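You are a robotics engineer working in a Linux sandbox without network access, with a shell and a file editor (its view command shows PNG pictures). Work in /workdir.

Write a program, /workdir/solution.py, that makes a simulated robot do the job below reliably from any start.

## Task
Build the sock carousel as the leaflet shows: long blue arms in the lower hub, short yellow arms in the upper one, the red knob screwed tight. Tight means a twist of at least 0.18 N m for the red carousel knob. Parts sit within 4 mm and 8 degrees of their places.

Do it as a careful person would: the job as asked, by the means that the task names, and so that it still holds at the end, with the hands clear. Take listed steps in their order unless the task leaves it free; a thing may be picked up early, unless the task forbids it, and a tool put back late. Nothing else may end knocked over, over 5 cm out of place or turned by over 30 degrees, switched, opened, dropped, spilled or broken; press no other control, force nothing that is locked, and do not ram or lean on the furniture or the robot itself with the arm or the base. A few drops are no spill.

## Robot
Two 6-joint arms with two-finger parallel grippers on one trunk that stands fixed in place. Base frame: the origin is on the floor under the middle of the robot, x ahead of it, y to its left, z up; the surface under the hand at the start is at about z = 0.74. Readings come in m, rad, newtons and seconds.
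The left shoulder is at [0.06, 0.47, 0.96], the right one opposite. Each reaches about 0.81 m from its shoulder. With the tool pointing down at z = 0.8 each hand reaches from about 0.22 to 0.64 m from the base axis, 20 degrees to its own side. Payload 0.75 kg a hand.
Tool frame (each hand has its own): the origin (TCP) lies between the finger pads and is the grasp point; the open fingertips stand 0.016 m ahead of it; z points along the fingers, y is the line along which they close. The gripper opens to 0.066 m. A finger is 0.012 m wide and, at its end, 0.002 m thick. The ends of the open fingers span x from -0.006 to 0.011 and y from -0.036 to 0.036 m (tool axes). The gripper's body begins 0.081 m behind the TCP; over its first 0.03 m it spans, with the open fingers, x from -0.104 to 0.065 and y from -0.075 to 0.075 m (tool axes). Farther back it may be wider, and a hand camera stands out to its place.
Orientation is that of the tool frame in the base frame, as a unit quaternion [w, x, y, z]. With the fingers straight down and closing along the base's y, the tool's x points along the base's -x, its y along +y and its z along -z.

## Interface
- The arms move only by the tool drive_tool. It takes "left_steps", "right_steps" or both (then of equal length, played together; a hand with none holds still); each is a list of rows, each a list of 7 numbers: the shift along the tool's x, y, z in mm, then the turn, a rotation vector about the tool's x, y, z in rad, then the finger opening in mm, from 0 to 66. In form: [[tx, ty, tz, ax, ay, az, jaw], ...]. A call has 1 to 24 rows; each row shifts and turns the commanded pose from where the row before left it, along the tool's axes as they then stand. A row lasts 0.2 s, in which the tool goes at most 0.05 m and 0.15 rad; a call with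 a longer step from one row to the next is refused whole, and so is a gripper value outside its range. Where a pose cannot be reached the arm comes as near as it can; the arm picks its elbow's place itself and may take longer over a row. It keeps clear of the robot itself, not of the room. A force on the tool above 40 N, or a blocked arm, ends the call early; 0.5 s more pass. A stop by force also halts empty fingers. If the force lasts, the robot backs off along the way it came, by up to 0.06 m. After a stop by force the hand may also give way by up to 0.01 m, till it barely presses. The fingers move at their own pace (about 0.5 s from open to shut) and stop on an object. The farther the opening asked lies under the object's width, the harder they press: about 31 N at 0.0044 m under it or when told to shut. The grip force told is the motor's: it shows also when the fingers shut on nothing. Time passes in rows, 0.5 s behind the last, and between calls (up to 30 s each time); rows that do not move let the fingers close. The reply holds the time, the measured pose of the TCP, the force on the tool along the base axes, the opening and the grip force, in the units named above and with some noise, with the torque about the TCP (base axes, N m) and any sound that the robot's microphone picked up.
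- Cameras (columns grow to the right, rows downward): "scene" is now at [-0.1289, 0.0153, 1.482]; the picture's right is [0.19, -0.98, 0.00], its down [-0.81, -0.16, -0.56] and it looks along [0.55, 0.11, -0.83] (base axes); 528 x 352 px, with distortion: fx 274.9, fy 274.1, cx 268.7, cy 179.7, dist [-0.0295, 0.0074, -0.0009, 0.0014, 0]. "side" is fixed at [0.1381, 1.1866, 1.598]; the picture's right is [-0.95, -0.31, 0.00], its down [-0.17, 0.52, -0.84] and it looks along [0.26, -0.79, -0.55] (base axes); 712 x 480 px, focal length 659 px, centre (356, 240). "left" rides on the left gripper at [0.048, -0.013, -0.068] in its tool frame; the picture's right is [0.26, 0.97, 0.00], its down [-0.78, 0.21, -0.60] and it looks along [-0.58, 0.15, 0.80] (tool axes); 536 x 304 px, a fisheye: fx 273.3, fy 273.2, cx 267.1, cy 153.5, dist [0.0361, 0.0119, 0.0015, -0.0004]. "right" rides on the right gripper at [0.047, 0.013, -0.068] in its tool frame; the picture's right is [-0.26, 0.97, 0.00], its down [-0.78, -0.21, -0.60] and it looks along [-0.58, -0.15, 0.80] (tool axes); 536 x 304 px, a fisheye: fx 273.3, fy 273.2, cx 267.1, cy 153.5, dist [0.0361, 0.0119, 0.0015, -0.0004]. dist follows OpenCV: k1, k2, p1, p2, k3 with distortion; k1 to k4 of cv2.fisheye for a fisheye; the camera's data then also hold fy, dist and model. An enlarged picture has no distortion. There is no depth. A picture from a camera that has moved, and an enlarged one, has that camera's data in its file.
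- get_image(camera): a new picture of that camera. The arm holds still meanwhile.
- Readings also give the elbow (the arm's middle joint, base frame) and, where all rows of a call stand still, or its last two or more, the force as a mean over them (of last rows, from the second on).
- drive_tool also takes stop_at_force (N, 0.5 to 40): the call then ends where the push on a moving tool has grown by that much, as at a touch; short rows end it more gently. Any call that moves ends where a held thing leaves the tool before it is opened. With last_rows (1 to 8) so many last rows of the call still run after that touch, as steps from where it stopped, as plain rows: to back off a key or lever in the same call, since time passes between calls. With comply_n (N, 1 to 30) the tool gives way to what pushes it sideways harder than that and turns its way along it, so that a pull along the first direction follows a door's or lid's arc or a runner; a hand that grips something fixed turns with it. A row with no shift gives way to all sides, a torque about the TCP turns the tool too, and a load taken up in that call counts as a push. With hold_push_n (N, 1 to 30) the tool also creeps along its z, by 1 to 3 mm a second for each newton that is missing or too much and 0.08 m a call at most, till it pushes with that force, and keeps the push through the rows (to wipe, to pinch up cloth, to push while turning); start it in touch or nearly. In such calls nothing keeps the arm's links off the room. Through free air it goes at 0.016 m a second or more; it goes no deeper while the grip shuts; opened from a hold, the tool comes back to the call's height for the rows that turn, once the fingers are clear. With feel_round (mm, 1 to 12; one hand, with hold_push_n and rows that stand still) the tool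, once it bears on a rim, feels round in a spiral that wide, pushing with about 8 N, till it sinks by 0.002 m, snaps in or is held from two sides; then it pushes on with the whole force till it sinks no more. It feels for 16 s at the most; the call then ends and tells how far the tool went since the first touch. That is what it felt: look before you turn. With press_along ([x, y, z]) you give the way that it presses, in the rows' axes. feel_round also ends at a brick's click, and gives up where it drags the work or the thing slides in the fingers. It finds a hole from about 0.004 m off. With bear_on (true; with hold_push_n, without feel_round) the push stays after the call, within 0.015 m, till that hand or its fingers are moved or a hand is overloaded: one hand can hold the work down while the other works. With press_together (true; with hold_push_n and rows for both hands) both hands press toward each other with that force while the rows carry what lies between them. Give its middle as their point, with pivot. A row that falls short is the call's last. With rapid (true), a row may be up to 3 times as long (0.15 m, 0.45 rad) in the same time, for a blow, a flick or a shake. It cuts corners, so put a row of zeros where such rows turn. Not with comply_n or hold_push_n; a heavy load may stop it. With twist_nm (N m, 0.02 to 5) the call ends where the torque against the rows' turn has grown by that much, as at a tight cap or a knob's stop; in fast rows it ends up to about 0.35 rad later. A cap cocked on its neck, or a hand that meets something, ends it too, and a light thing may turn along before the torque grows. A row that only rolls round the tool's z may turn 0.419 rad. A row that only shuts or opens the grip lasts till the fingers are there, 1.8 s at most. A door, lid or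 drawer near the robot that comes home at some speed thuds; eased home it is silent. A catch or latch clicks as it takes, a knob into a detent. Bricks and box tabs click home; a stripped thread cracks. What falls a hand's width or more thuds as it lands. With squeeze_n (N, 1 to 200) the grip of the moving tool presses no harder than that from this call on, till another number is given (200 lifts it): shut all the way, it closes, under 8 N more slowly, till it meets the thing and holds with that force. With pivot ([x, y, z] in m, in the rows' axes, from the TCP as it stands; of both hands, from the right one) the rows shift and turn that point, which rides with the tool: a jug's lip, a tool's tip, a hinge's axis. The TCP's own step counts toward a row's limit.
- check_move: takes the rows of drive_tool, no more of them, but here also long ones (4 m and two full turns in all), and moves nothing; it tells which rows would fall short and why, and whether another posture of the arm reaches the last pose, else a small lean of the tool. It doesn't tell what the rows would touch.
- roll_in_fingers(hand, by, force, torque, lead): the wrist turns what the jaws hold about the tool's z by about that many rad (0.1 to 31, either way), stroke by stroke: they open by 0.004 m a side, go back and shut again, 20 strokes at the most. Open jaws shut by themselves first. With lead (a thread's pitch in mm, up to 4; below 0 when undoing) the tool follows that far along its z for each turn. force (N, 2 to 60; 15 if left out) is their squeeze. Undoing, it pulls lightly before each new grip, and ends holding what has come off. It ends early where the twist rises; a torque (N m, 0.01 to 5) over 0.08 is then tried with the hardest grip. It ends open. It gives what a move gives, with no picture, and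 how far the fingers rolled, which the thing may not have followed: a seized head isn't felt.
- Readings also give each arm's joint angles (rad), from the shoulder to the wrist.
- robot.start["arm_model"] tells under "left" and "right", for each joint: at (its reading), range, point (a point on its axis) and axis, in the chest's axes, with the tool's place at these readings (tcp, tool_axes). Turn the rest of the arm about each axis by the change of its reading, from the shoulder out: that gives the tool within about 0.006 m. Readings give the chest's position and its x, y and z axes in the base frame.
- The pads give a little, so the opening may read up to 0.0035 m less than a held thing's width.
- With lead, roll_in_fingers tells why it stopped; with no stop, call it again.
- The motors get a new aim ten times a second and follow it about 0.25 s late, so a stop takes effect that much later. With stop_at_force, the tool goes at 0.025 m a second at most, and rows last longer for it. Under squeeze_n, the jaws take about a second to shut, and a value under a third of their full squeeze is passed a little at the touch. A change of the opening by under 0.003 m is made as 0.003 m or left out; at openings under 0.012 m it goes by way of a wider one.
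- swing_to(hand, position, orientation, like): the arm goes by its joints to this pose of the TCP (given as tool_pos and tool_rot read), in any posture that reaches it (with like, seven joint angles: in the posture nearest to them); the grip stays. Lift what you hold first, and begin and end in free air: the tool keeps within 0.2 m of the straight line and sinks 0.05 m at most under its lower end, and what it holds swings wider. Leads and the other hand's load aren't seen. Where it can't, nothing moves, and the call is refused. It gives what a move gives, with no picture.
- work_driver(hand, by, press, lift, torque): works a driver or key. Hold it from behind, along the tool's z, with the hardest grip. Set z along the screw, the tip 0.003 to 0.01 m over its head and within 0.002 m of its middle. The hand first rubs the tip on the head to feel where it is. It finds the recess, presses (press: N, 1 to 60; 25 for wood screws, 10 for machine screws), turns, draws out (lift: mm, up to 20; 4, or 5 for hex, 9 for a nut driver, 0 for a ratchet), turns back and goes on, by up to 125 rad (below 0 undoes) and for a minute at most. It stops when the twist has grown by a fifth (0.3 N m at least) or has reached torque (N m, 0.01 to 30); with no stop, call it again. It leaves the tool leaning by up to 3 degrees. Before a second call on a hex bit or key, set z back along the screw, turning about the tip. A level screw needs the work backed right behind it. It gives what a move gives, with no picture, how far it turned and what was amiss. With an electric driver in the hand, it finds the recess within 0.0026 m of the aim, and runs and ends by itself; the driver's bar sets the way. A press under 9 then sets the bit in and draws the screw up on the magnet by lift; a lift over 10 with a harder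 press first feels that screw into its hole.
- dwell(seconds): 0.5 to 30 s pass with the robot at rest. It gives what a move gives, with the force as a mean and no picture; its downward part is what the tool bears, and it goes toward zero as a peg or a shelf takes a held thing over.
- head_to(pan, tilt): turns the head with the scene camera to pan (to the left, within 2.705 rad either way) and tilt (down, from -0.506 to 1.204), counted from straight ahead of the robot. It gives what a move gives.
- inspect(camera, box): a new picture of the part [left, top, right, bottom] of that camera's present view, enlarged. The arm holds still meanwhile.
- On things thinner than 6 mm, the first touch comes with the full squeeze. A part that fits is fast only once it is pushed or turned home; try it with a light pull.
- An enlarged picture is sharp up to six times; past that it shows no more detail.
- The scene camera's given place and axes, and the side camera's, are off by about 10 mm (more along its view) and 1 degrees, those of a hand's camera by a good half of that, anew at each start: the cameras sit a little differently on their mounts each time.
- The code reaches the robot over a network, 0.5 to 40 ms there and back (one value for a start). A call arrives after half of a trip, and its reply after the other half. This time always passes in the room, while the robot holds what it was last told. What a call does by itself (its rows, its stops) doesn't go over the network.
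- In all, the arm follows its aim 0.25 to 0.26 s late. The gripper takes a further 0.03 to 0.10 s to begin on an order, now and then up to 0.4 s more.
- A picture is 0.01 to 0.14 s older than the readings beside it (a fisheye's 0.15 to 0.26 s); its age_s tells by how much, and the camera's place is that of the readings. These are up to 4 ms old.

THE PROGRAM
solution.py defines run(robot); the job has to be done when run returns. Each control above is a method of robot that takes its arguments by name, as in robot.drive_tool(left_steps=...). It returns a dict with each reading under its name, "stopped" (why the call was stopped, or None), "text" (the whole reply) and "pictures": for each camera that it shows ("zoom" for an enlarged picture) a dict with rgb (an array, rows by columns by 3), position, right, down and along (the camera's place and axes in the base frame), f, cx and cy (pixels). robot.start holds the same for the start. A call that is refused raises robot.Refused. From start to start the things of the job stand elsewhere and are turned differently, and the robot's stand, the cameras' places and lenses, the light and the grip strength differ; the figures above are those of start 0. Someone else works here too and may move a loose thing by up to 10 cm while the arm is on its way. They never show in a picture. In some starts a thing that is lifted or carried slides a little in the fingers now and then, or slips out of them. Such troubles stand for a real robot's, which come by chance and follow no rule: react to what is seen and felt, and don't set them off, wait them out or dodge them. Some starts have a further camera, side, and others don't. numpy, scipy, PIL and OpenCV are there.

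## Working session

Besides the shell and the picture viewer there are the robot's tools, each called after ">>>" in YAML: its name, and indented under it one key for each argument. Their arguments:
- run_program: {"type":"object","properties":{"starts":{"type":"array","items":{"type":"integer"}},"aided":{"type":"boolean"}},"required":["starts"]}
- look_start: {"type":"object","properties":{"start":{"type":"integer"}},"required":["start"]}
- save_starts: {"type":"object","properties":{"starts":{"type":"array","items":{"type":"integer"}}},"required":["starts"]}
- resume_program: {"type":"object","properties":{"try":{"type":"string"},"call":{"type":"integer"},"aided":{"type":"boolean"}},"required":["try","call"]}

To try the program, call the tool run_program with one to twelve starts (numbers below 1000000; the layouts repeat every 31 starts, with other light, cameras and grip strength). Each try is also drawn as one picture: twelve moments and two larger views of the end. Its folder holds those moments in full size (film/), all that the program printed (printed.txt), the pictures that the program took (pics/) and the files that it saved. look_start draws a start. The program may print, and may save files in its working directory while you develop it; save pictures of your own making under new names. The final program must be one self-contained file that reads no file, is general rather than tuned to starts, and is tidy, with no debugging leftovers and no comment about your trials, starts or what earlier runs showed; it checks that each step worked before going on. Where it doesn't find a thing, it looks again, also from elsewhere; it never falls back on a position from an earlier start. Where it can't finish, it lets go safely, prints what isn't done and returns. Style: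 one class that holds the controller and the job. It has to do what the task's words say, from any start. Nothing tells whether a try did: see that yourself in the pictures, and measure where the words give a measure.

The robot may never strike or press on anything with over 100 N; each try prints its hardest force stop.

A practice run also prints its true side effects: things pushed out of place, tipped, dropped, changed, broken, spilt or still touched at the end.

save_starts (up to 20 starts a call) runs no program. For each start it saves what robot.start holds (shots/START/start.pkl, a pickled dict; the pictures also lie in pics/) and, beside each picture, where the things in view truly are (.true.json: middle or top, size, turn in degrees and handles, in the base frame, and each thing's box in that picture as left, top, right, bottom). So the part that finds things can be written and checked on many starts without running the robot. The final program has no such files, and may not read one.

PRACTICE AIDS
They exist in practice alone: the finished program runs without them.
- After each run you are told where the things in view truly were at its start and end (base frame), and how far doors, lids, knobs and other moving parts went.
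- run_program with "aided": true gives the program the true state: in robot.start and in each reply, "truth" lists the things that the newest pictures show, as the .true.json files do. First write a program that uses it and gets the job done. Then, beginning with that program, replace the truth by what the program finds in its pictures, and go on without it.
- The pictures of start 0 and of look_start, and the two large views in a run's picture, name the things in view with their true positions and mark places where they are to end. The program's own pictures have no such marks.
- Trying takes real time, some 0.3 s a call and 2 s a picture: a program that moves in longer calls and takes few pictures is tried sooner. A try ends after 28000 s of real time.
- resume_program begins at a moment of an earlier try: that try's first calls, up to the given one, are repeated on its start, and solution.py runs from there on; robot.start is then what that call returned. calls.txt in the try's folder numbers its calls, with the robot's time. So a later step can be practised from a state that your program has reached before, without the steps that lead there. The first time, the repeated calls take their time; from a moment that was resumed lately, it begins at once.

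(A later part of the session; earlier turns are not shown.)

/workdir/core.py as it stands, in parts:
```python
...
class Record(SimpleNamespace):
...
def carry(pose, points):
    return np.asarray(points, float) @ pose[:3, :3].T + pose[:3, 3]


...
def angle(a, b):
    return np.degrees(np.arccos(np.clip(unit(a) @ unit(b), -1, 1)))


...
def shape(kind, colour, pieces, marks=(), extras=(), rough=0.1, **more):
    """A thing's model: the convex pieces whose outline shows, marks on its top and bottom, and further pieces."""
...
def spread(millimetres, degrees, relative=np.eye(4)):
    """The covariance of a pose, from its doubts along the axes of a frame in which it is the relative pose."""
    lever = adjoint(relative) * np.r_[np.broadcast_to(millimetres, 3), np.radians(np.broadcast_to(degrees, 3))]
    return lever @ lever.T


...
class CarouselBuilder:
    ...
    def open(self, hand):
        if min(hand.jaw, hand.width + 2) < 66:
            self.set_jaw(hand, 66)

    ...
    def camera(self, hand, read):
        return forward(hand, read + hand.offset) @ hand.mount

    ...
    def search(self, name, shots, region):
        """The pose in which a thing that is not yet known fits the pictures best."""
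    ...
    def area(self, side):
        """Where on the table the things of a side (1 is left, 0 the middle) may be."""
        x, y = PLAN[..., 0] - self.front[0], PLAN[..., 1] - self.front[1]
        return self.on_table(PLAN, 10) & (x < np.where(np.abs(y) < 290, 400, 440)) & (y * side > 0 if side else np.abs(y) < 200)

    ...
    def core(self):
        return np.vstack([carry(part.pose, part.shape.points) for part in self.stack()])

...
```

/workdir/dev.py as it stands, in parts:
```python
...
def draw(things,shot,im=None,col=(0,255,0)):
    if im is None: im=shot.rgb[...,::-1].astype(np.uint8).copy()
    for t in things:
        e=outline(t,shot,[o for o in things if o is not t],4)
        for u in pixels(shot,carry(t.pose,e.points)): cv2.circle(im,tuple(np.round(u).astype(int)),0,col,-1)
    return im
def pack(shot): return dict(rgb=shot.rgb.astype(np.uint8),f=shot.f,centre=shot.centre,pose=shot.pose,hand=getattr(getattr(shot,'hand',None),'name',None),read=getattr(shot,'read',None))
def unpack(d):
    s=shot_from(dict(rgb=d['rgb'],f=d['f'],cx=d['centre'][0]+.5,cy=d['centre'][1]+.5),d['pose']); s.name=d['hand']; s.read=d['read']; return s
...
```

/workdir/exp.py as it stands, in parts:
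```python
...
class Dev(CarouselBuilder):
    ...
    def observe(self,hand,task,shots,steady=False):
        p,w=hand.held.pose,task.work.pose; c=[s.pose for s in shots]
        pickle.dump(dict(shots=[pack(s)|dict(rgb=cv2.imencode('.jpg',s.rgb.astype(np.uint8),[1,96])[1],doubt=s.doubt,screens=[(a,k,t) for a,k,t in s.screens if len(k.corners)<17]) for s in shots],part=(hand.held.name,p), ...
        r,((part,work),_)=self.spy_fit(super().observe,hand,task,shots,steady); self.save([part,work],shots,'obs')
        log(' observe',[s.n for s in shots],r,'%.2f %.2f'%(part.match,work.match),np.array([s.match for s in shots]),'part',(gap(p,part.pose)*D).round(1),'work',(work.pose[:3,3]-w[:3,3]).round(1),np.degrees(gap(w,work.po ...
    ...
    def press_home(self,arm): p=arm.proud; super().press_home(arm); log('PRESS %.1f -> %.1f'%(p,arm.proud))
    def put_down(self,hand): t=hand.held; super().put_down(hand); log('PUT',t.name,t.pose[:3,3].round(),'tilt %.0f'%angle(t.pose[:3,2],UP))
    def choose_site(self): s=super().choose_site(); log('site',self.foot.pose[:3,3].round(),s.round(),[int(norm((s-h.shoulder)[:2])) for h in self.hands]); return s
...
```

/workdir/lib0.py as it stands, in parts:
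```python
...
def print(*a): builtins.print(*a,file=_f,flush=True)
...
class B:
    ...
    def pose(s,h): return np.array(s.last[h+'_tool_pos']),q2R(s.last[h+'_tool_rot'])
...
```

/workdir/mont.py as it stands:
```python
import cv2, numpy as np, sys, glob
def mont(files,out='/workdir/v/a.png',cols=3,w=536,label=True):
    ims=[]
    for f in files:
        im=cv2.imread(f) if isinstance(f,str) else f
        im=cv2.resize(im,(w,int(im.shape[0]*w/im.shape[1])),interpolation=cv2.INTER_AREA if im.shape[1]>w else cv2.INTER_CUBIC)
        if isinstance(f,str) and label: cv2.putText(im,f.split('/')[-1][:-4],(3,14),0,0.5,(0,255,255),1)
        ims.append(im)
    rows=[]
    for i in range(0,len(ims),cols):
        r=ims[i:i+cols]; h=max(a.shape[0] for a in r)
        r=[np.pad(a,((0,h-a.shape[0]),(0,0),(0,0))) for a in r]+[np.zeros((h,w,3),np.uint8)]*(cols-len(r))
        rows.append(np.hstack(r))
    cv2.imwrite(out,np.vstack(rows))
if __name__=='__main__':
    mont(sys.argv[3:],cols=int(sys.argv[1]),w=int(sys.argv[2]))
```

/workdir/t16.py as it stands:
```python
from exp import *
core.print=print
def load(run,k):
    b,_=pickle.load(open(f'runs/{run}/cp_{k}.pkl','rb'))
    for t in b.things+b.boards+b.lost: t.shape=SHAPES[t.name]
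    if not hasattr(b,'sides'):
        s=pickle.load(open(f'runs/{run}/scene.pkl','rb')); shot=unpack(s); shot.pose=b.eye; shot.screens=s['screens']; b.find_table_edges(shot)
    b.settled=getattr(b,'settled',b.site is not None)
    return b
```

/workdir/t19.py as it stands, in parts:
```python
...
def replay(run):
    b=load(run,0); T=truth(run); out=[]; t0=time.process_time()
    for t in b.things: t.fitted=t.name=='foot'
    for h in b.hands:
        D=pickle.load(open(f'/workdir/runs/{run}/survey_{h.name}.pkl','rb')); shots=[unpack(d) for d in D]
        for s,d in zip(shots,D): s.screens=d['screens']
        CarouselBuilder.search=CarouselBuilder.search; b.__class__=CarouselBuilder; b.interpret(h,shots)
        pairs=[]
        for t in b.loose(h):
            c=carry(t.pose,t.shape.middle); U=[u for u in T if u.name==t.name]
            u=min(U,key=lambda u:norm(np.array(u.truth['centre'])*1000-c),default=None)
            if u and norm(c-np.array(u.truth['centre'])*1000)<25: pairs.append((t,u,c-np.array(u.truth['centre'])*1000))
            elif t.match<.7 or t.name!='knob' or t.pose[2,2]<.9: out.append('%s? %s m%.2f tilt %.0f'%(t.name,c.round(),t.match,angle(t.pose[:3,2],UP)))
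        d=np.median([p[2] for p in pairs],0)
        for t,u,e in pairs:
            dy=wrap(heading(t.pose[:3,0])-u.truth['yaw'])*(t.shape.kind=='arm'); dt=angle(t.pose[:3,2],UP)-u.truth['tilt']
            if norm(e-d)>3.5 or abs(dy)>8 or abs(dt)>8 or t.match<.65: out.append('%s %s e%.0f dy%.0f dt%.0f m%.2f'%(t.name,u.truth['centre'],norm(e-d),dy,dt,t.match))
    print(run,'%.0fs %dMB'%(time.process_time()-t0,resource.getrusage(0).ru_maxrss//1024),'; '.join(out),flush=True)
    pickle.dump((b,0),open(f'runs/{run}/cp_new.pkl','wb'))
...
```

```bash
cd /workdir/runs/029_start82 && head -40 log.txt | grep -v TEXT | cut -c1-400; ls *.jpg | tr '\n' ' '; python3 ../../mont.py 3 620 $(ls *survey.jpg | head -3) 027_exam.jpg 028_exam.jpg 029_post.jpg
```

```text
STEP 0 finding the parts
rough [352.    79.38 740.  ] knob m0.95; post e142 dy0 dt93 m0.75
 locate 2 hub 0.87 177 [490.8  444.51 750.43] [ -5.05 -13.43   2.61  -2.06  -0.21  -0.67]
 locate 3 hub 1.00 360 [485.61 445.26 751.48] [-2.42  4.59  1.19  0.59  0.15  0.13]
 locate 4 hub 0.88 257 [478.54 444.06 747.41] [-0.52  2.28 -1.82  0.18  0.23 -0.14]
 locate 5 hub 0.91 265 [478.84 445.75 750.37] [ 0.1   1.02 -0.58  0.   -0.22  0.01]
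 locate 6 hub 0.88 263 [481.82 445.65 749.88] [ 0.25 -0.01 -0.09 -0.38 -0.15  0.1 ]
 locate 7 hub 1.00 362 [481.43 446.25 751.05] [ 0.44  0.78  0.22  0.37 -0.06 -0.03]
 locate 8 foot 0.91 201 [534.85  60.58 744.74] [ 5.3  -5.39  3.16 -0.07 -0.46 -0.04]
 locate 9 foot 0.94 127 [535.99  60.24 743.78] [ 1.12 -0.35 -0.97  0.14  0.02 -0.  ]
 locate 10 hub 0.99 227 [ 516.29 -196.97  744.95] [ 2.48 -6.72 -2.26  2.51 -0.92 -2.09]
 locate 11 hub 1.00 343 [ 500.78 -193.2   742.58] [-9.18 13.02 -2.55  0.03  0.29  0.13]
 locate 12 hub 0.96 322 [ 509.92 -201.96  746.68] [ 2.25  0.01  2.65 -0.32 -0.09 -0.27]
 locate 13 hub 0.99 320 [ 507.89 -209.34  750.11] [ 0.09 -0.28  0.25 -0.01 -0.05 -0.12]
 locate 14 hub 1.00 349 [ 507.2  -209.74  750.41] [-0.31  0.08 -0.12 -0.05 -0.08  0.01]
 locate 15 hub 1.00 357 [ 506.79 -209.96  751.2 ] [-0.5   0.34  0.2   0.17  0.23 -0.04]
 locate 16 foot 0.64 71 [533.71  46.46 751.98] [ -0.58 -14.24  10.02   0.69  -0.27  -0.02]
 locate 17 foot 0.95 153 [538.87  51.   747.28] [ 5.15  4.45 -4.8  -0.13  0.13 -0.04]
eye [13.43 -6.97 10.1  -0.75  0.04  0.45] [348.    79.38 740.  ]
cal [(array([-1.27,  0.06, -0.09,  1.18,  1.49, -1.01]), array([-0.52, -1.31,  0.14])), (array([ 0.8 ,  0.51, -0.03, -2.15,  1.35, -0.16]), array([ 2.65, -4.9 , -8.01]))] [ 1.34  1.39  1.27  0.52  1.3   1.69  1.6   2.28  1.33  1.39  2.06  0.93  1.92  2.4   4.63 11.86]
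survey [array([528, 558]), array([1439, 1083]), array([1028, 1065])] [1056, 809, 827] 22s
survey [array([528, 574]), array([1079,  913]), array([1043, 1002])] [1185, 927, 703] 15s
fine foot e14 dy0 dt0 m0.82; blue hub e8 dy0 dt0 m0.89; knob m0.78; post e130 dy0 dt93 m0.53; blue arm e9 dy-1 dt2 m0.91; blue arm e11 dy-1 dt5 m0.84; blue arm e6 dy-1 dt-1 m0.96; blue arm e12 dy-1 dt2 m0.81; blue arm e9 dy-0 dt0 m0.83; yellow hub e8 dy0 dt1 m0.99; cover e9 dy0 dt1 m0.93; spool e8 dy0 dt1 m0.82; yellow arm e9 dy1 dt2 m0.91; yellow arm e10 dy0 dt1 m0.95; yellow arm e9 dy0 dt0 m0.90
CHECKPOINT 0 call 102 t 140.4 real 380 cpu 63 mem 397
STEP 1 setting the foot
site [525.  51. 741.] [429. 104. 741.] [519, 682]
 locate 24 foot 0.77 76 [524.89  50.1  740.43] [ 0.02 -0.43  0.43  0.1   0.01  0.  ]
 locate 25 foot 0.70 148 [524.11  50.56 740.43] [-0.77  0.46  0.    0.02 -0.02  0.06]
  glide left [521.  54. 826.] miss [-0.2 -0.2 -2.9] [-0.1  0.3  0.1] q [-41.  55.  87.   7. -33.  -5.] F [-5.5, 4.8, 4.4] w 30.0
  creep [-0.2 -0.2 -7.9] cmd [-0.2 -0.2 -8.1] -> [ 0.1 -0.1  1.1] F [-5.7, 5.1, 4.5] ex 0.8
  creep [ 0.1 -0.1 -7.9] cmd [ 0.1 -0.1 -7.9] -> [ 0.  -0.3 -0.7] F [-4.7, 4.4, 4.6] ex 1.6
  creep [ 0.  -0.3 -8.7] cmd [ 0.  -0.3 -8.7] -> [0.7 0.5 0.3] F [-5.6, 5.0, 5.1] ex 0.7
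  jaw left (0, 20) 9.7 20.5 [ 0.8  0.5 -0.3]
  glide left [425. 108. 808.] miss [-4.  -3.   3.6] [ 0.7 -0.5 -0. ] q [-44.  50. 112.  -0. -52.   1.] F [12.5, -8.5, -11.8] w 9.7
  glide left [393. 144. 822.] miss [-0.7  0.9  1.5] [-0.   0.1  0. ] q [-44.  44. 123.   1. -59.   0.] F [3.8, -3.7, -8.0] w 29.8
 locate 26 foot 0.72 64 [431.55 104.39 740.27] [ 1.16 -3.83  0.27  0.11  0.03 -0.  ]
CHECKPOINT 1 call 126 t 175.3 real 442 cpu 70 mem 397
STEP 2 the post
 examine 27 post 0.63 [399.5 395.1 746.8] hd -20 tilt 89
plan post [400. 395. 747.] ('left', 'left', (60, 80, 11), (60, 80, 11), 'room 1.8 cost 29', array([  3.,  37., 110., -15.,  37., -74.])) 3.1s
002_hub.jpg 003_hub.jpg 004_hub.jpg 005_hub.jpg 006_hub.jpg 007_hub.jpg 008_foot.jpg 009_foot.jpg 010_hub.jpg 011_hub.jpg 012_hub.jpg 013_hub.jpg 014_hub.jpg 015_hub.jpg 016_foot.jpg 017_foot.jpg 018_survey.jpg 019_survey.jpg 020_survey.jpg 021_survey.jpg 022_survey.jpg 023_survey.jpg 024_foot.jpg 025_foot.jpg 026_foot.jpg 027_exam.jpg 028_exam.jpg 029_post.jpg 030_foot.jpg 031_exam.jpg 032_exam.jpg 033_foot.jpg 034_exam.jpg 035_exam.jpg 036_post.jpg 037_foot.jpg 038_exam.jpg 039_exam.jpg 040_foot.jpg 041_exam.jpg 042_exam.jpg 
```

View /workdir/v/a.png

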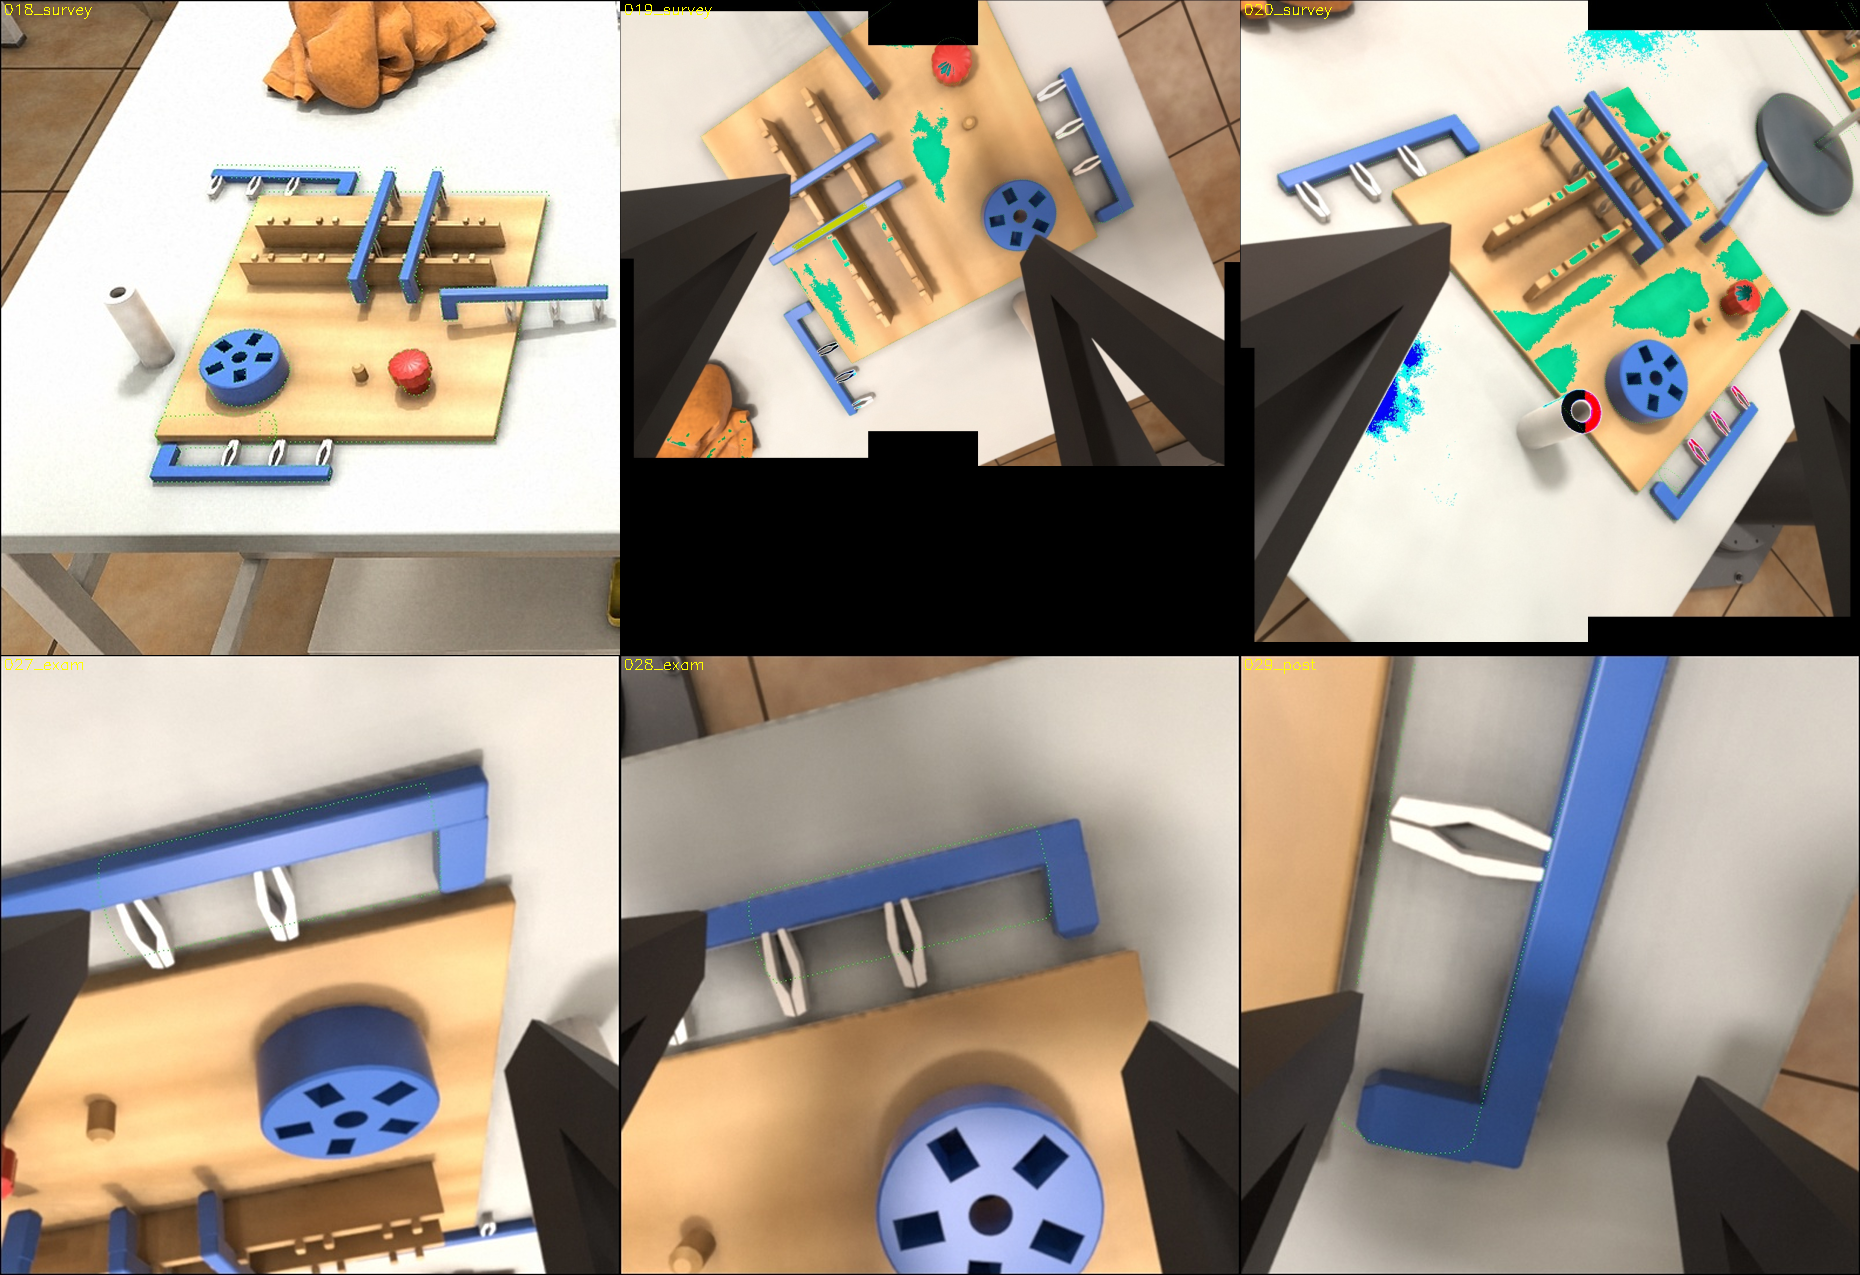

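```bash
cd /workdir && cat > t28.py <<'EOF'
from t16 import *
run=sys.argv[1]; name=sys.argv[2]
b=load(run,0); h=b.left if name in PARTS['left'] else b.right; b.__class__=CarouselBuilder
D=pickle.load(open(f'/workdir/runs/{run}/survey_{h.name}.pkl','rb')); shots=[unpack(d) for d in D]
for s,d in zip(shots,D): s.screens=d['screens']
shots[0].doubt=(1,.05)
old=core.merit
def m(t,d,v,k):
    p=t.pose; r=old(t,d,v,k); print(carry(p,t.shape.middle).round(),carry(t.pose,t.shape.middle).round(),'tilt %.0f'%angle(t.pose[:3,2],UP),'match %.2f score %.0f merit %.0f'%(t.match,t.score,r)); return r
core.merit=m
keep=PARTS[h.name][:PARTS[h.name].index(name)] if len(sys.argv)<4 else [n for n in PARTS[h.name] if n!=name]
b.things=[t for t in b.things if t.name in keep or t.name not in PARTS[h.name]]
t=b.search(name,shots,b.area(h.side)); print(t.pose[:3,3],t.match)
cv2.imwrite('v/a.png',np.hstack([cv2.resize(draw([t],Record(**{**vars(s),'rgb':s.rgb.clip(0,255)})),None,fx=700/s.size[1],fy=700/s.size[1]) for s in shots]))
EOF
OMP_NUM_THREADS=1 python3 t28.py 029_start82 post
```

```text
[517. 355. 782.] [517. 356. 780.] tilt 0 match -0.38 score -100 merit -433
[517. 355. 782.] [517. 355. 781.] tilt 2 match -0.36 score -95 merit -426
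[574. 595. 790.] [574. 595. 790.] tilt 0 match 0.26 score -83 merit -83
[574. 595. 790.] [574. 595. 790.] tilt 1 match 0.25 score -84 merit -84
[596. 337. 782.] [595. 338. 781.] tilt 0 match -0.09 score -50 merit -291
[596. 337. 782.] [595. 339. 780.] tilt 3 match -0.13 score -69 merit -313
[460. 653. 764.] [460. 653. 764.] tilt 90 match 0.00 score -34 merit -34
[460. 653. 764.] [460. 653. 764.] tilt 90 match 0.00 score -34 merit -34
[595. 308. 748.] [593. 307. 748.] tilt 90 match -0.03 score 20 merit -298
[595. 308. 748.] [593. 307. 748.] tilt 90 match -0.04 score 18 merit -300
[376. 597. 752.] [374. 597. 751.] tilt 90 match 0.05 score -103 merit -103
[376. 597. 752.] [373. 595. 756.] tilt 85 match 0.09 score -95 merit -95
[414. 430. 748.] [415. 431. 746.] tilt 90 match 0.57 score 26 merit 26
[414. 430. 748.] [414. 431. 747.] tilt 88 match 0.46 score -18 merit -18
[411. 391. 748.] [412. 390. 749.] tilt 90 match 0.55 score 21 merit 21
[411. 391. 748.] [412. 390. 748.] tilt 91 match 0.54 score 19 merit 19
[485. 423. 756.] [485. 423. 756.] tilt 90 match -0.64 score -60 merit -484
[485. 423. 756.] [485. 424. 752.] tilt 97 match -0.62 score -60 merit -487
[787. 380. 774.] [785. 379. 770.] tilt 0 match 0.21 score -48 merit -48
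[787. 380. 774.] [784. 379. 771.] tilt 2 match 0.23 score -43 merit -43
[510. 519. 774.] [509. 518. 774.] tilt 0 match 0.71 score 78 merit 78
[510. 519. 774.] [509. 518. 774.] tilt 0 match 0.71 score 79 merit 79
[509.3  518.36 736.71] 0.7108282738543571
```

```bash
cd /workdir && cat src/55_calibrating.py && grep -h "^cal" runs/02[89]*/log.txt | sed 's/.*\])\] //' | cut -c1-150; cd runs/029_start82 && python3 ../../mont.py 4 480 008_foot.jpg 009_foot.jpg 016_foot.jpg 017_foot.jpg
```

```text
    # ------------------------------------------------------------------------ calibrating

    def camera(self, hand, read):
        return forward(hand, read + hand.offset) @ hand.mount

    def record(self, thing, shot):
        """Keeps where one picture shows a thing, as seen from the camera."""
        seen = Record(shape=thing.shape, pose=thing.pose)
        still = Record(**{**vars(shot), "doubt": (0.01, 0.001)})
        covariance = fit([seen], [spread(10, 10)], [still], (3, 2))
        if seen.match > 0.6:
            covariance += spread(0.2, 0.1, inv(shot.pose) @ seen.pose)
            self.sightings.append(Record(hand=shot.hand, read=shot.read, relative=inv(still.pose) @ seen.pose,
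                                         weight=inv(np.linalg.cholesky(covariance)), place=thing.place))

    def calibrate(self):
        """Finds the joint offsets and camera mounts with which all sightings of each thing agree."""
        places = list({id(sighting.place): sighting.place for sighting in self.sightings}.values())
        first = {id(body): 12 * k for k, body in enumerate(self.hands)}
        first.update({id(place): 24 + 6 * k for k, place in enumerate(places)})
        doubts = [np.diag([0.6, 0.6, 0.6, 2, 2, 2]) ** 2, spread(7, 0.6)] * 2 + [spread(100, 30)] * len(places)
        stiffness = 1 / np.diag(block_diag(*doubts))
        for tolerance in 1e5, 1e3, 100, 30, 30:
            normal, pull = np.diag(stiffness), np.zeros(len(stiffness))
            pull[:24] = stiffness[:24] * np.concatenate([np.r_[-hand.offset, gap(hand.mount, hand.nominal)]
                                                         for hand in self.hands])
            for place in places:
                if place.flat:
                    index = first[id(place)] + np.array([2, 3, 4])
                    weights = np.array([2, 0.002, 0.002]) ** -2.0
                    normal[index, index] += weights
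                    pull[index] += weights * (TABLE - place.pose[2, 3], -place.pose[2, 1], place.pose[2, 0])
            for sighting in self.sightings:
                hand, relative = sighting.hand, sighting.relative
                miss = sighting.weight @ gap(self.camera(hand, sighting.read) @ relative, sighting.place.pose)
                slopes = sighting.weight @ np.c_[adjoint(hand.mount @ relative) @ jacobian(hand, sighting.read + hand.offset),
                                                 adjoint(relative), -np.eye(6)]
                index = np.r_[first[id(hand)] + np.arange(12), first[id(sighting.place)] + np.arange(6)]
                sighting.miss, trust = norm(miss), 1 / (1 + miss @ miss / tolerance)
                normal[np.ix_(index, index)] += trust * slopes.T @ slopes
                pull[index] += trust * slopes.T @ miss
            steps = np.linalg.solve(normal, pull).reshape(-1, 6)
            for hand, offset, mount in zip(self.hands, steps[0:4:2], steps[1:4:2]):
                hand.offset, hand.mount = hand.offset + offset, nudge(hand.mount, mount)
                self.update(hand)
            for place, step in zip(places, steps[4:]):
                place.pose = nudge(place.pose, step)

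    def calibrate_on(self, hand, hub):
        """Looks at a hub from all round, and calibrates the hand after each look."""
        home = heading(hand.shoulder - hub.pose[:3, 3])
        hub.place, turns, misses = Record(pose=hub.pose, flat=False), range(0, 72, 9), 0
        for turn, rise, roll in (0, 70, 0), (0, 80, -110), (50, 45, 0), (0, 35, 0), (-50, 45, 0), (0, 80, 110):
            shot = self.look(hand, carry(hub.pose, hub.shape.key), 130, home + turn, rise, 15 + 3 * len(turns), roll=roll)
            seen = Record(shape=hub.shape, pose=hub.pose, place=hub.place)
            if shot and self.locate(seen, shot, 40, turns) > 0.7:
                if len(turns) > 1:
                    hub.place.pose, turns = seen.pose, (0,)
                self.record(seen, shot)
                self.calibrate()
                hub.pose = hub.place.pose
            elif shot:
                misses += 1
                if misses > 1:
                    raise RuntimeError("the %s is no longer in its place" % hub.name)
cal [(array([-1.3 ,  0.06,  0.06,  1.27, -1.72,  2.13]), array([ 0.16, -4.29, -3.72])), (array([-0.75, -0.22,  0.03,  0.56,  1.45, -2.48]), array([-6.
cal [(array([-1.  ,  0.23, -0.17,  1.42, -0.56,  0.83]), array([1.68, 3.41, 2.27])), (array([-1.  ,  0.01, -0.05,  3.08, -0.62,  1.16]), array([-1.51,
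cal [(array([-0.44,  0.13, -0.02, -0.65,  0.25, -0.34]), array([1.58, 4.29, 7.68])), (array([ 0.55,  0.45,  0.22, -0.36, -1.45, -1.08]), array([-2.16,
cal [(array([-1.06, -0.16, -0.08,  0.54, -2.07,  2.55]), array([  0.19,  -2.64, -10.1 ])), (array([-0.76,  0.05, -0.1 ,  0.9 ,  0.  , -1.8 ]), array([
cal [(array([-2.64,  0.45,  0.23,  6.85,  3.37, -4.57]), array([0.85, 6.75, 2.3 ])), (array([ 0.93,  0.3 ,  0.31, -0.76,  0.25, -0.25]), array([ 0.56,
cal [(array([ 0.15, -0.14,  0.47, -0.84,  0.59,  1.9 ]), array([ 3.14, -4.93, -6.13])), (array([ 0.52,  0.05,  0.18, -0.2 , -1.24,  0.35]), array([ -1
cal [(array([-0.4 ,  0.02, -0.14, -1.03, -0.8 , -3.06]), array([ 1.49, -1.47,  2.44])), (array([-0.58,  0.52, -0.35,  1.39,  0.21,  0.05]), array([ 1.
cal [(array([ 0.44,  0.13, -0.01, -1.83,  0.59, -1.07]), array([  4.17,  -2.27, -11.78])), (array([ 1.43,  0.8 , -0.5 , -2.42, -1.86,  0.66]), array([
cal [(array([-0.13,  0.17, -0.36, -1.27, -2.91,  3.19]), array([-0.63, -4.07, -9.17])), (array([-1.39,  0.3 , -0.34,  2.84, -2.27,  2.47]), array([ 1.
cal [(array([-1.5 ,  0.19, -0.15,  2.52, -0.08,  1.46]), array([ 7.87,  0.46, -3.09])), (array([-1.11,  0.26, -0.21,  3.09,  0.65,  0.04]), array([-1.
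cal [(array([-1.54,  0.44, -0.48,  1.47, -0.59, -0.97]), array([-3.93, -0.35,  4.74])), (array([ 0.65,  0.31,  0.01, -1.56, -0.55, -0.78]), array([-6.
cal [(array([-1.48,  0.18,  0.23, -0.01, -3.06, -1.94]), array([ 0.46, -0.92,  0.45])), (array([ 0.23,  0.75, -0.04, -2.13, -0.19,  3.22]), array([ 6.
cal [(array([ 0.58, -0.15, -0.04, -3.55,  1.35,  1.49]), array([ 2.15, -1.06,  3.37])), (array([ 0.78,  0.36,  0.19, -1.95, -0.39,  1.08]), array([ 2.
cal [(array([-1.27,  0.06, -0.09,  1.18,  1.49, -1.01]), array([-0.52, -1.31,  0.14])), (array([ 0.8 ,  0.51, -0.03, -2.15,  1.35, -0.16]), array([ 2.
cal [(array([-0.42,  0.27,  0.24, -0.16, -1.08,  1.72]), array([-1.9 ,  1.76, 11.14])), (array([ 0.97,  0.76, -0.57, -2.4 , -0.46,  1.89]), array([ 1.
cal [(array([-1.23,  0.28, -0.26,  2.34, -3.34,  0.7 ]), array([  0.7 ,  -5.62, -10.32])), (array([-1.88, -0.29,  0.16,  3.39, -0.25,  2.21]), array([
cal [(array([-1.33,  0.62, -0.74,  2.29,  0.78,  2.25]), array([ 3.78,  3.05, -7.88])), (array([-0.38,  0.36, -0.24,  1.81, -0.67,  2.37]), array([-1.
cal [(array([-2.34, -0.06, -0.1 ,  3.58,  0.17, -1.58]), array([-0.47,  2.54,  7.06])), (array([-0.25,  0.14, -0.04,  0.18,  1.81,  1.93]), array([0.6
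```

View /workdir/v/a.png

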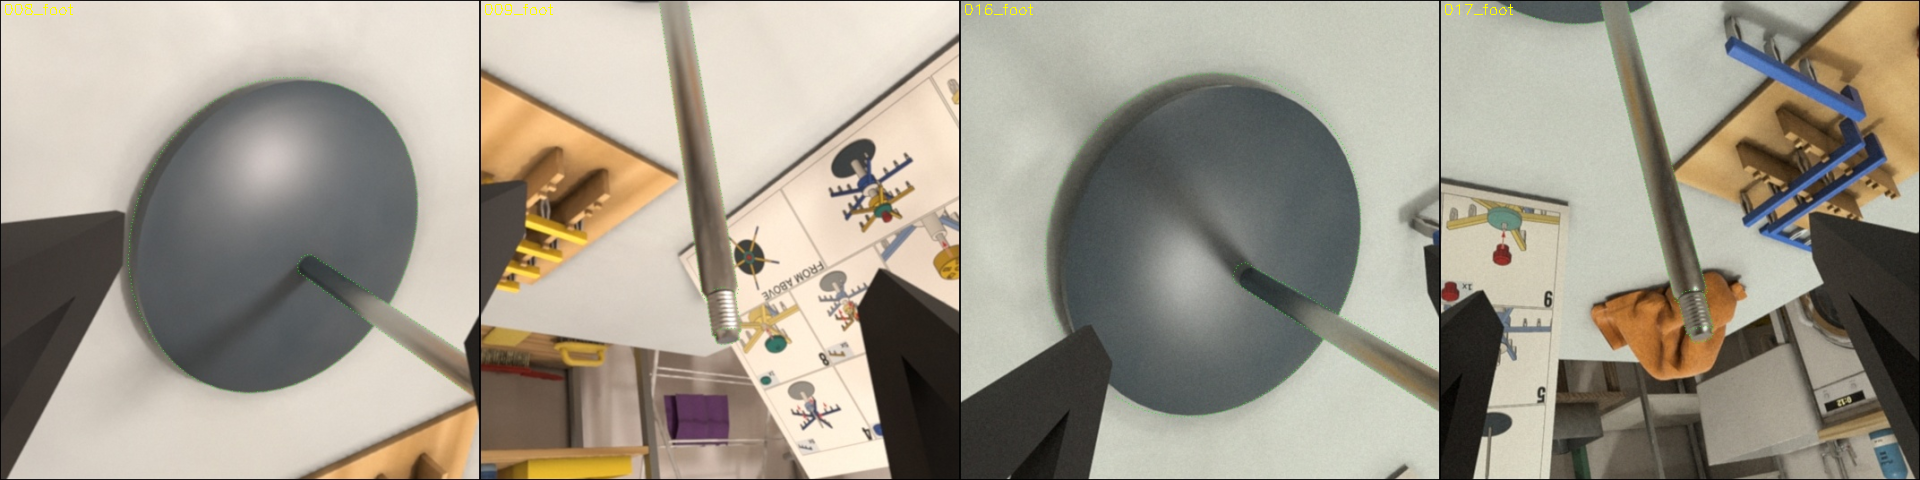

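```bash
cd /workdir && for r in runs/02[89]*; do echo -n "$r "; grep -h -A1 "^cal" $r/log.txt | tr -d '\n' | sed 's/.*))\] //;s/survey.*//' | tr -s ' ' | cut -c1-130; echo; done | grep -v '^$'; grep -h "^fine" runs/029*/log.txt | cut -c1-420
```

```text
runs/028_start62 [1.63 1.49 1.01 0.67 0.85 1.45 2.43 2.4 2.16 2.44 0.96 0.92 1.44 1.68 2.02 4.2 ]
runs/028_start63 [1.65 1.78 1.59 1.48 1.1 0.93 1.62 2.88 1.48 2.18 1.03 1.78 2.13 1.64 4.51 8.4 ]
runs/028_start64 [ 1.7 1.21 1.23 0.94 1.72 1.83 1.72 1.26 2.19 1.46 1.48 0.94 1.42 2.67 8.37 11.87]
runs/028_start68 [1.33 1.04 1.78 1.28 0.68 1.66 1.71 2.47 1.47 1.52 0.91 1. 0.81 0.99 2.2 5.72]
runs/028_start70 [ 2.77 2.59 2.65 3.19 2.71 2.99 2.17 2.29 1.45 3.67 1.7 1.1 1.59 1.76 4.69 10.26]
runs/028_start71 [2.04 3.15 0.45 0.84 1.26 0.98 1.59 2.95 1.9 1.81 1.2 0.94 1.57 2.07 6.69 9.06]
runs/028_start73 [ 0.96 0.62 1.34 1.1 1.32 0.95 1.72 2.97 2.24 1.91 1.1 1.08 1.21 2.03 3.88 14.64]
runs/028_start74 [ 1.53 1.6 1.37 1.01 0.95 1. 1. 3.31 1.66 2.31 1.47 1.59 1.54 1.89 8.6 11.02]
runs/028_start76 [1.89 1.04 2.36 1.29 1.23 1.86 1.9 2.04 2.06 1.86 1.77 1.73 2.72 1.7 4.96 9.26]
runs/029_start77 [ 1.43 1.31 0.84 0.73 0.77 1.37 0.44 1.46 0.88 1. 0.71 1.14 1.17 2.73 7.56 16.18]
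runs/029_start78 [ 1. 0.95 0.49 0.65 1.28 0.85 2.21 3.92 1.96 1.61 1.01 0.38 1.33 2.16 9.25 13. ]
runs/029_start79 [ 1.25 0.92 0.69 0.69 1.5 1.21 1.42 2.97 2.07 1.48 1.27 0.73 1.48 3.22 8.26 12.13]
runs/029_start81 [ 0.75 1.67 1.37 1.42 1.69 1.9 1.51 2.31 2.05 2.92 0.83 0.67 1.23 2.18 7.39 14.27]
runs/029_start82 [ 1.34 1.39 1.27 0.52 1.3 1.69 1.6 2.28 1.33 1.39 2.06 0.93 1.92 2.4 4.63 11.86]
runs/029_start83 [1.39 1.01 0.95 1.59 1.09 1.41 4.06 4.33 1.21 2.51 1.13 1.41 1.57 1.4 6.05 8.5 ]
runs/029_start85 [0.84 1.38 1.37 0.76 1.85 1.63 1.68 3.21 1.26 1.59 1.14 1.61 0.69 1.46 0.43]
runs/029_start87 [ 0.97 0.91 2.5 1.05 2.04 1.09 2.99 1.83 1.27 2.03 1.99 0.79 1.3 1.57 9. 12.06]
runs/029_start88 [0.78 2.36 0.99 0.95 0.88 1. 1.69 2.4 1.96 1.45 2.02 1.57 1.65 1.74 2.75 8.89]
fine foot e7 dy0 dt0 m0.73; blue hub e6 dy0 dt-0 m0.88; knob m0.91; post e7 dy0 dt0 m0.74; blue arm e8 dy-1 dt-0 m1.00; blue arm e8 dy-0 dt2 m0.91; blue arm e6 dy-0 dt10 m0.83; blue arm e6 dy-0 dt-1 m0.94; blue arm e9 dy0 dt1 m0.91; yellow hub e4 dy0 dt1 m1.00; cover e5 dy0 dt1 m0.87; spool e4 dy0 dt0 m0.83; yellow arm e5 dy1 dt1 m0.83; yellow arm e4 dy0 dt1 m0.81; yellow arm e5 dy0 dt1 m0.85; yellow arm e6 dy1 dt1 m
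fine foot e7 dy0 dt0 m0.69; blue hub e8 dy0 dt0 m0.87; knob m0.93; post e7 dy0 dt0 m0.72; blue arm e11 dy-1 dt2 m0.92; blue arm e11 dy-1 dt2 m0.94; blue arm e10 dy-1 dt0 m0.81; blue arm e9 dy-0 dt-0 m0.92; blue arm e9 dy-1 dt7 m0.82; yellow arm e5 dy0 dt-0 m0.89; yellow arm e5 dy0 dt4 m0.89 [0.93 0.95]
fine foot e12 dy0 dt0 m0.72; blue hub e17 dy0 dt1 m0.82; knob m0.97; post e15 dy0 dt0 m0.74; blue arm e19 dy-2 dt3 m0.88; blue arm e20 dy-2 dt3 m0.87; blue arm e13 dy-2 dt1 m0.94; blue arm e15 dy-1 dt0 m0.94; blue arm e18 dy-1 dt-2 m0.94; yellow hub e8 dy0 dt1 m0.98; cover e8 dy0 dt1 m0.87; spool e7 dy0 dt1 m0.84; yellow arm e10 dy-0 dt1 m0.97; yellow arm e10 dy-1 dt1 m0.93; yellow arm e9 dy-1 dt7 m0.86; yellow arm e
fine foot e11 dy0 dt0 m0.69; blue hub e10 dy0 dt-1 m0.93; knob m0.86; post e8 dy0 dt1 m0.73; blue arm e8 dy-0 dt-1 m0.96; blue arm e11 dy1 dt3 m0.89; blue arm e11 dy-0 dt0 m0.96; blue arm e8 dy0 dt-0 m0.98; blue arm e9 dy0 dt-0 m0.91; yellow hub e5 dy0 dt1 m0.99; cover e6 dy0 dt1 m0.84; spool e5 dy0 dt1 m0.81; yellow arm e6 dy0 dt-1 m0.89; yellow arm e7 dy1 dt1 m0.88; yellow arm e7 dy1 dt1 m0.93; yellow arm e9 dy1 dt
fine foot e14 dy0 dt0 m0.82; blue hub e8 dy0 dt0 m0.89; knob m0.78; post e130 dy0 dt93 m0.53; blue arm e9 dy-1 dt2 m0.91; blue arm e11 dy-1 dt5 m0.84; blue arm e6 dy-1 dt-1 m0.96; blue arm e12 dy-1 dt2 m0.81; blue arm e9 dy-0 dt0 m0.83; yellow hub e8 dy0 dt1 m0.99; cover e9 dy0 dt1 m0.93; spool e8 dy0 dt1 m0.82; yellow arm e9 dy1 dt2 m0.91; yellow arm e10 dy0 dt1 m0.95; yellow arm e9 dy0 dt0 m0.90; yellow arm e9 dy0 
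fine foot e81 dy0 dt0 m0.82; blue hub e6 dy0 dt0 m0.92; knob m0.93; post e5 dy0 dt0 m0.74; blue arm e6 dy0 dt1 m0.96; blue arm e8 dy-0 dt1 m0.94; blue arm e9 dy-0 dt6 m0.86; blue arm e8 dy-0 dt3 m0.90; blue arm e7 dy-0 dt5 m0.76; yellow arm e5 dy0 dt1 m0.97; yellow arm e4 dy0 dt0 m0.95; yellow arm e5 dy0 dt1 m0.97; yellow arm e5 dy1 dt4 m0.90; yellow arm e6 dy-0 dt-0 m0.96 [0.92 0.97]
fine foot e9 dy0 dt0 m0.74; blue hub e15 dy0 dt0 m0.98; knob m0.96; post e15 dy0 dt0 m0.88; blue arm e12 dy-0 dt0 m0.91; blue arm e13 dy-0 dt11 m0.85; blue arm e13 dy-1 dt0 m0.91; blue arm e13 dy-1 dt0 m0.90; blue arm e12 dy-0 dt0 m0.93; yellow hub e5 dy0 dt0 m0.99; cover e5 dy0 dt1 m0.74; spool e5 dy0 dt0 m0.84; yellow arm e7 dy-1 dt0 m0.95; yellow arm e6 dy-1 dt0 m0.92; yellow arm e7 dy-1 dt3 m0.88; yellow arm e7 d
fine foot e5 dy0 dt0 m0.73; blue hub e5 dy0 dt0 m0.93; knob m0.86; post e4 dy0 dt0 m0.68; blue arm e4 dy0 dt0 m0.95; blue arm e5 dy-0 dt2 m0.91; blue arm e5 dy-0 dt3 m0.89; blue arm e6 dy-0 dt2 m0.88; blue arm e5 dy0 dt-0 m0.93; spool e4 dy0 dt1 m0.84; yellow arm e5 dy1 dt1 m0.96; yellow arm e5 dy1 dt1 m0.92; yellow arm e5 dy0 dt6 m0.86; yellow arm e6 dy1 dt-4 m0.88; yellow arm e6 dy0 dt0 m0.96 [0.98 0.95]
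fine foot e11 dy0 dt0 m0.86; blue hub e6 dy0 dt0 m0.90; knob m0.97; post e7 dy0 dt0 m0.85; blue arm e9 dy-1 dt3 m0.92; blue arm e6 dy-1 dt1 m0.95; blue arm e12 dy-1 dt9 m0.88; blue arm e9 dy-1 dt1 m0.95; blue arm e14 dy-1 dt16 m0.86; yellow hub e7 dy0 dt1 m0.99; cover e8 dy0 dt0 m0.80; spool e6 dy0 dt1 m0.86; yellow arm e7 dy-0 dt1 m0.95; yellow arm e7 dy-0 dt2 m0.89; yellow arm e7 dy-0 dt1 m0.93; yellow arm e7 dy-0 
```

```bash
cd /workdir && python3 - <<'EOF'
s=open('t28.py').read()
s=s.replace("shots[0].doubt=(1,.05)","""shots[0].pose=b.eye
for s in shots[1:]: s.pose=b.camera(h,s.read)
board=b.boards[b.hands.index(h)]; shots[0].doubt=(5,.1); fit([board],[spread(5,(.5,.5,3))],shots,(10,7,5,3,2))
shots[0].doubt=(1,.05)""")
open('t28.py','w').write(s)
EOF
OMP_NUM_THREADS=1 python3 t28.py 029_start82 post
```

```text
[518. 355. 782.] [518. 356. 784.] tilt 0 match -0.43 score -121 merit -467
[518. 355. 782.] [518. 356. 783.] tilt 2 match -0.37 score -92 merit -439
[596. 337. 782.] [594. 338. 782.] tilt 0 match -0.12 score -67 merit -306
[596. 337. 782.] [594. 339. 781.] tilt 3 match -0.13 score -68 merit -312
[576. 592. 790.] [575. 592. 791.] tilt 0 match 0.21 score -101 merit -101
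[576. 592. 790.] [576. 592. 791.] tilt 2 match 0.26 score -83 merit -83
[460. 653. 764.] [460. 653. 764.] tilt 90 match 0.00 score -31 merit -31
[460. 653. 764.] [460. 653. 764.] tilt 90 match 0.00 score -31 merit -31
[592. 308. 748.] [593. 307. 749.] tilt 90 match -0.06 score 13 merit -303
[592. 308. 748.] [593. 307. 749.] tilt 90 match -0.06 score 13 merit -303
[375. 599. 756.] [375. 599. 756.] tilt 90 match 0.04 score -100 merit -100
[375. 599. 756.] [372. 595. 760.] tilt 81 match 0.20 score -53 merit -53
[411. 430. 748.] [412. 430. 748.] tilt 90 match 0.52 score 8 merit 8
[411. 430. 748.] [412. 430. 748.] tilt 91 match 0.52 score 9 merit 9
[488. 429. 760.] [488. 431. 758.] tilt 90 match -0.56 score -36 merit -476
[488. 429. 760.] [488. 431. 758.] tilt 90 match -0.46 score -18 merit -453
[411. 391. 748.] [412. 390. 749.] tilt 90 match 0.54 score 18 merit 18
[411. 391. 748.] [412. 390. 748.] tilt 91 match 0.54 score 18 merit 18
[776. 377. 778.] [775. 375. 775.] tilt 0 match 0.21 score -48 merit -48
[776. 377. 778.] [775. 376. 775.] tilt 2 match 0.22 score -46 merit -46
[506. 519. 774.] [509. 518. 774.] tilt 0 match 0.72 score 83 merit 83
[506. 519. 774.] [509. 518. 775.] tilt 0 match 0.73 score 84 merit 84
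[509.08 518.21 737.1 ] 0.7266278420725176
```

```bash
cd /workdir && cat src/32_mosaic.py && cat runs/029_start82/pics/008_zoom.json | head -c 600; ls runs/029_start82/pics | grep json | tr '\n' ' ' | cut -c1-900; python3 - <<'EOF'
s=open('dev.py').read()
s=s.replace("im=shot.rgb[...,::-1].astype(np.uint8).copy()","im=shot.rgb[...,::-1].clip(0,255).astype(np.uint8).copy()").replace("rgb=shot.rgb.astype(np.uint8)","rgb=shot.rgb.clip(0,255).astype(np.uint8)")
open('dev.py','w').write(s)
s=open('exp.py').read()
s=s.replace("s.rgb.astype(np.uint8)","s.rgb.clip(0,255).astype(np.uint8)")
open('exp.py','w').write(s)
EOF
```

```text
def stitched(tiles):
    """One picture from enlarged parts of the same view."""
    f = np.mean([tile["f"] for tile in tiles])
    corners = np.array([(np.array([(0, 0), tile["rgb"].shape[1::-1]]) - (tile["cx"], tile["cy"])) * f / tile["f"]
                        for tile in tiles])
    centre = -corners[:, 0].min(0)
    size = tuple((corners[:, 1].max(0) + centre).astype(int).tolist())
    total = np.zeros((size[1], size[0], 4), np.float32)
    for tile in tiles:
        scale, (rows, columns, _) = f / tile["f"], tile["rgb"].shape
        shift = centre - 0.5 - scale * (np.array([tile["cx"], tile["cy"]]) - 0.5)
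        weight = np.outer(np.bartlett(rows), np.bartlett(columns))[..., None]
        part = cv2.warpAffine(np.float32(np.dstack([tile["rgb"] * weight, weight])), np.c_[scale * np.eye(2), shift], size)
        both = (part[..., 3] > 0.005) & (total[..., 3] > 0.005)
        if both.sum() > 200:
            part[..., :3] *= (total[both, :3] / total[both, 3:]).mean(0) / (part[both, :3] / part[both, 3:]).mean(0)
        total += part
    return {**tiles[0], "rgb": total[..., :3] / (total[..., 3:] + 1e-9), "f": f, "cx": centre[0], "cy": centre[1]}
000_left.json 000_right.json 000_scene.json 000_side.json 008_scene.json 009_zoom.json 010_zoom.json 011_zoom.json 012_zoom.json 013_zoom.json 014_zoom.json 018_zoom.json 021_zoom.json 025_zoom.json 028_zoom.json 033_zoom.json 038_zoom.json 041_zoom.json 045_zoom.json 050_zoom.json 053_zoom.json 058_zoom.json 062_zoom.json 065_zoom.json 070_zoom.json 073_zoom.json 077_zoom.json 082_zoom.json 083_zoom.json 086_zoom.json 087_zoom.json 088_zoom.json 089_zoom.json 090_zoom.json 091_zoom.json 095_zoom.json 096_zoom.json 097_zoom.json 098_zoom.json 102_zoom.json 103_zoom.json 106_zoom.json 107_zoom.json 108_zoom.json 109_zoom.json 113_zoom.json 114_zoom.json 115_zoom.json 116_zoom.json 120_zoom.json 126_zoom.json 127_zoom.json 128_zoom.json 129_zoom.json 145_zoom.json 150_zoom.json 153_zoom.json 159_zoom.json 172_zoom.json 175_zoom.json 180_zoom.json 186_zoom.json 189_zoom.json 192_zoom.json 1cat: runs/029_start82/pics/008_zoom.json: No such file or directory
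```

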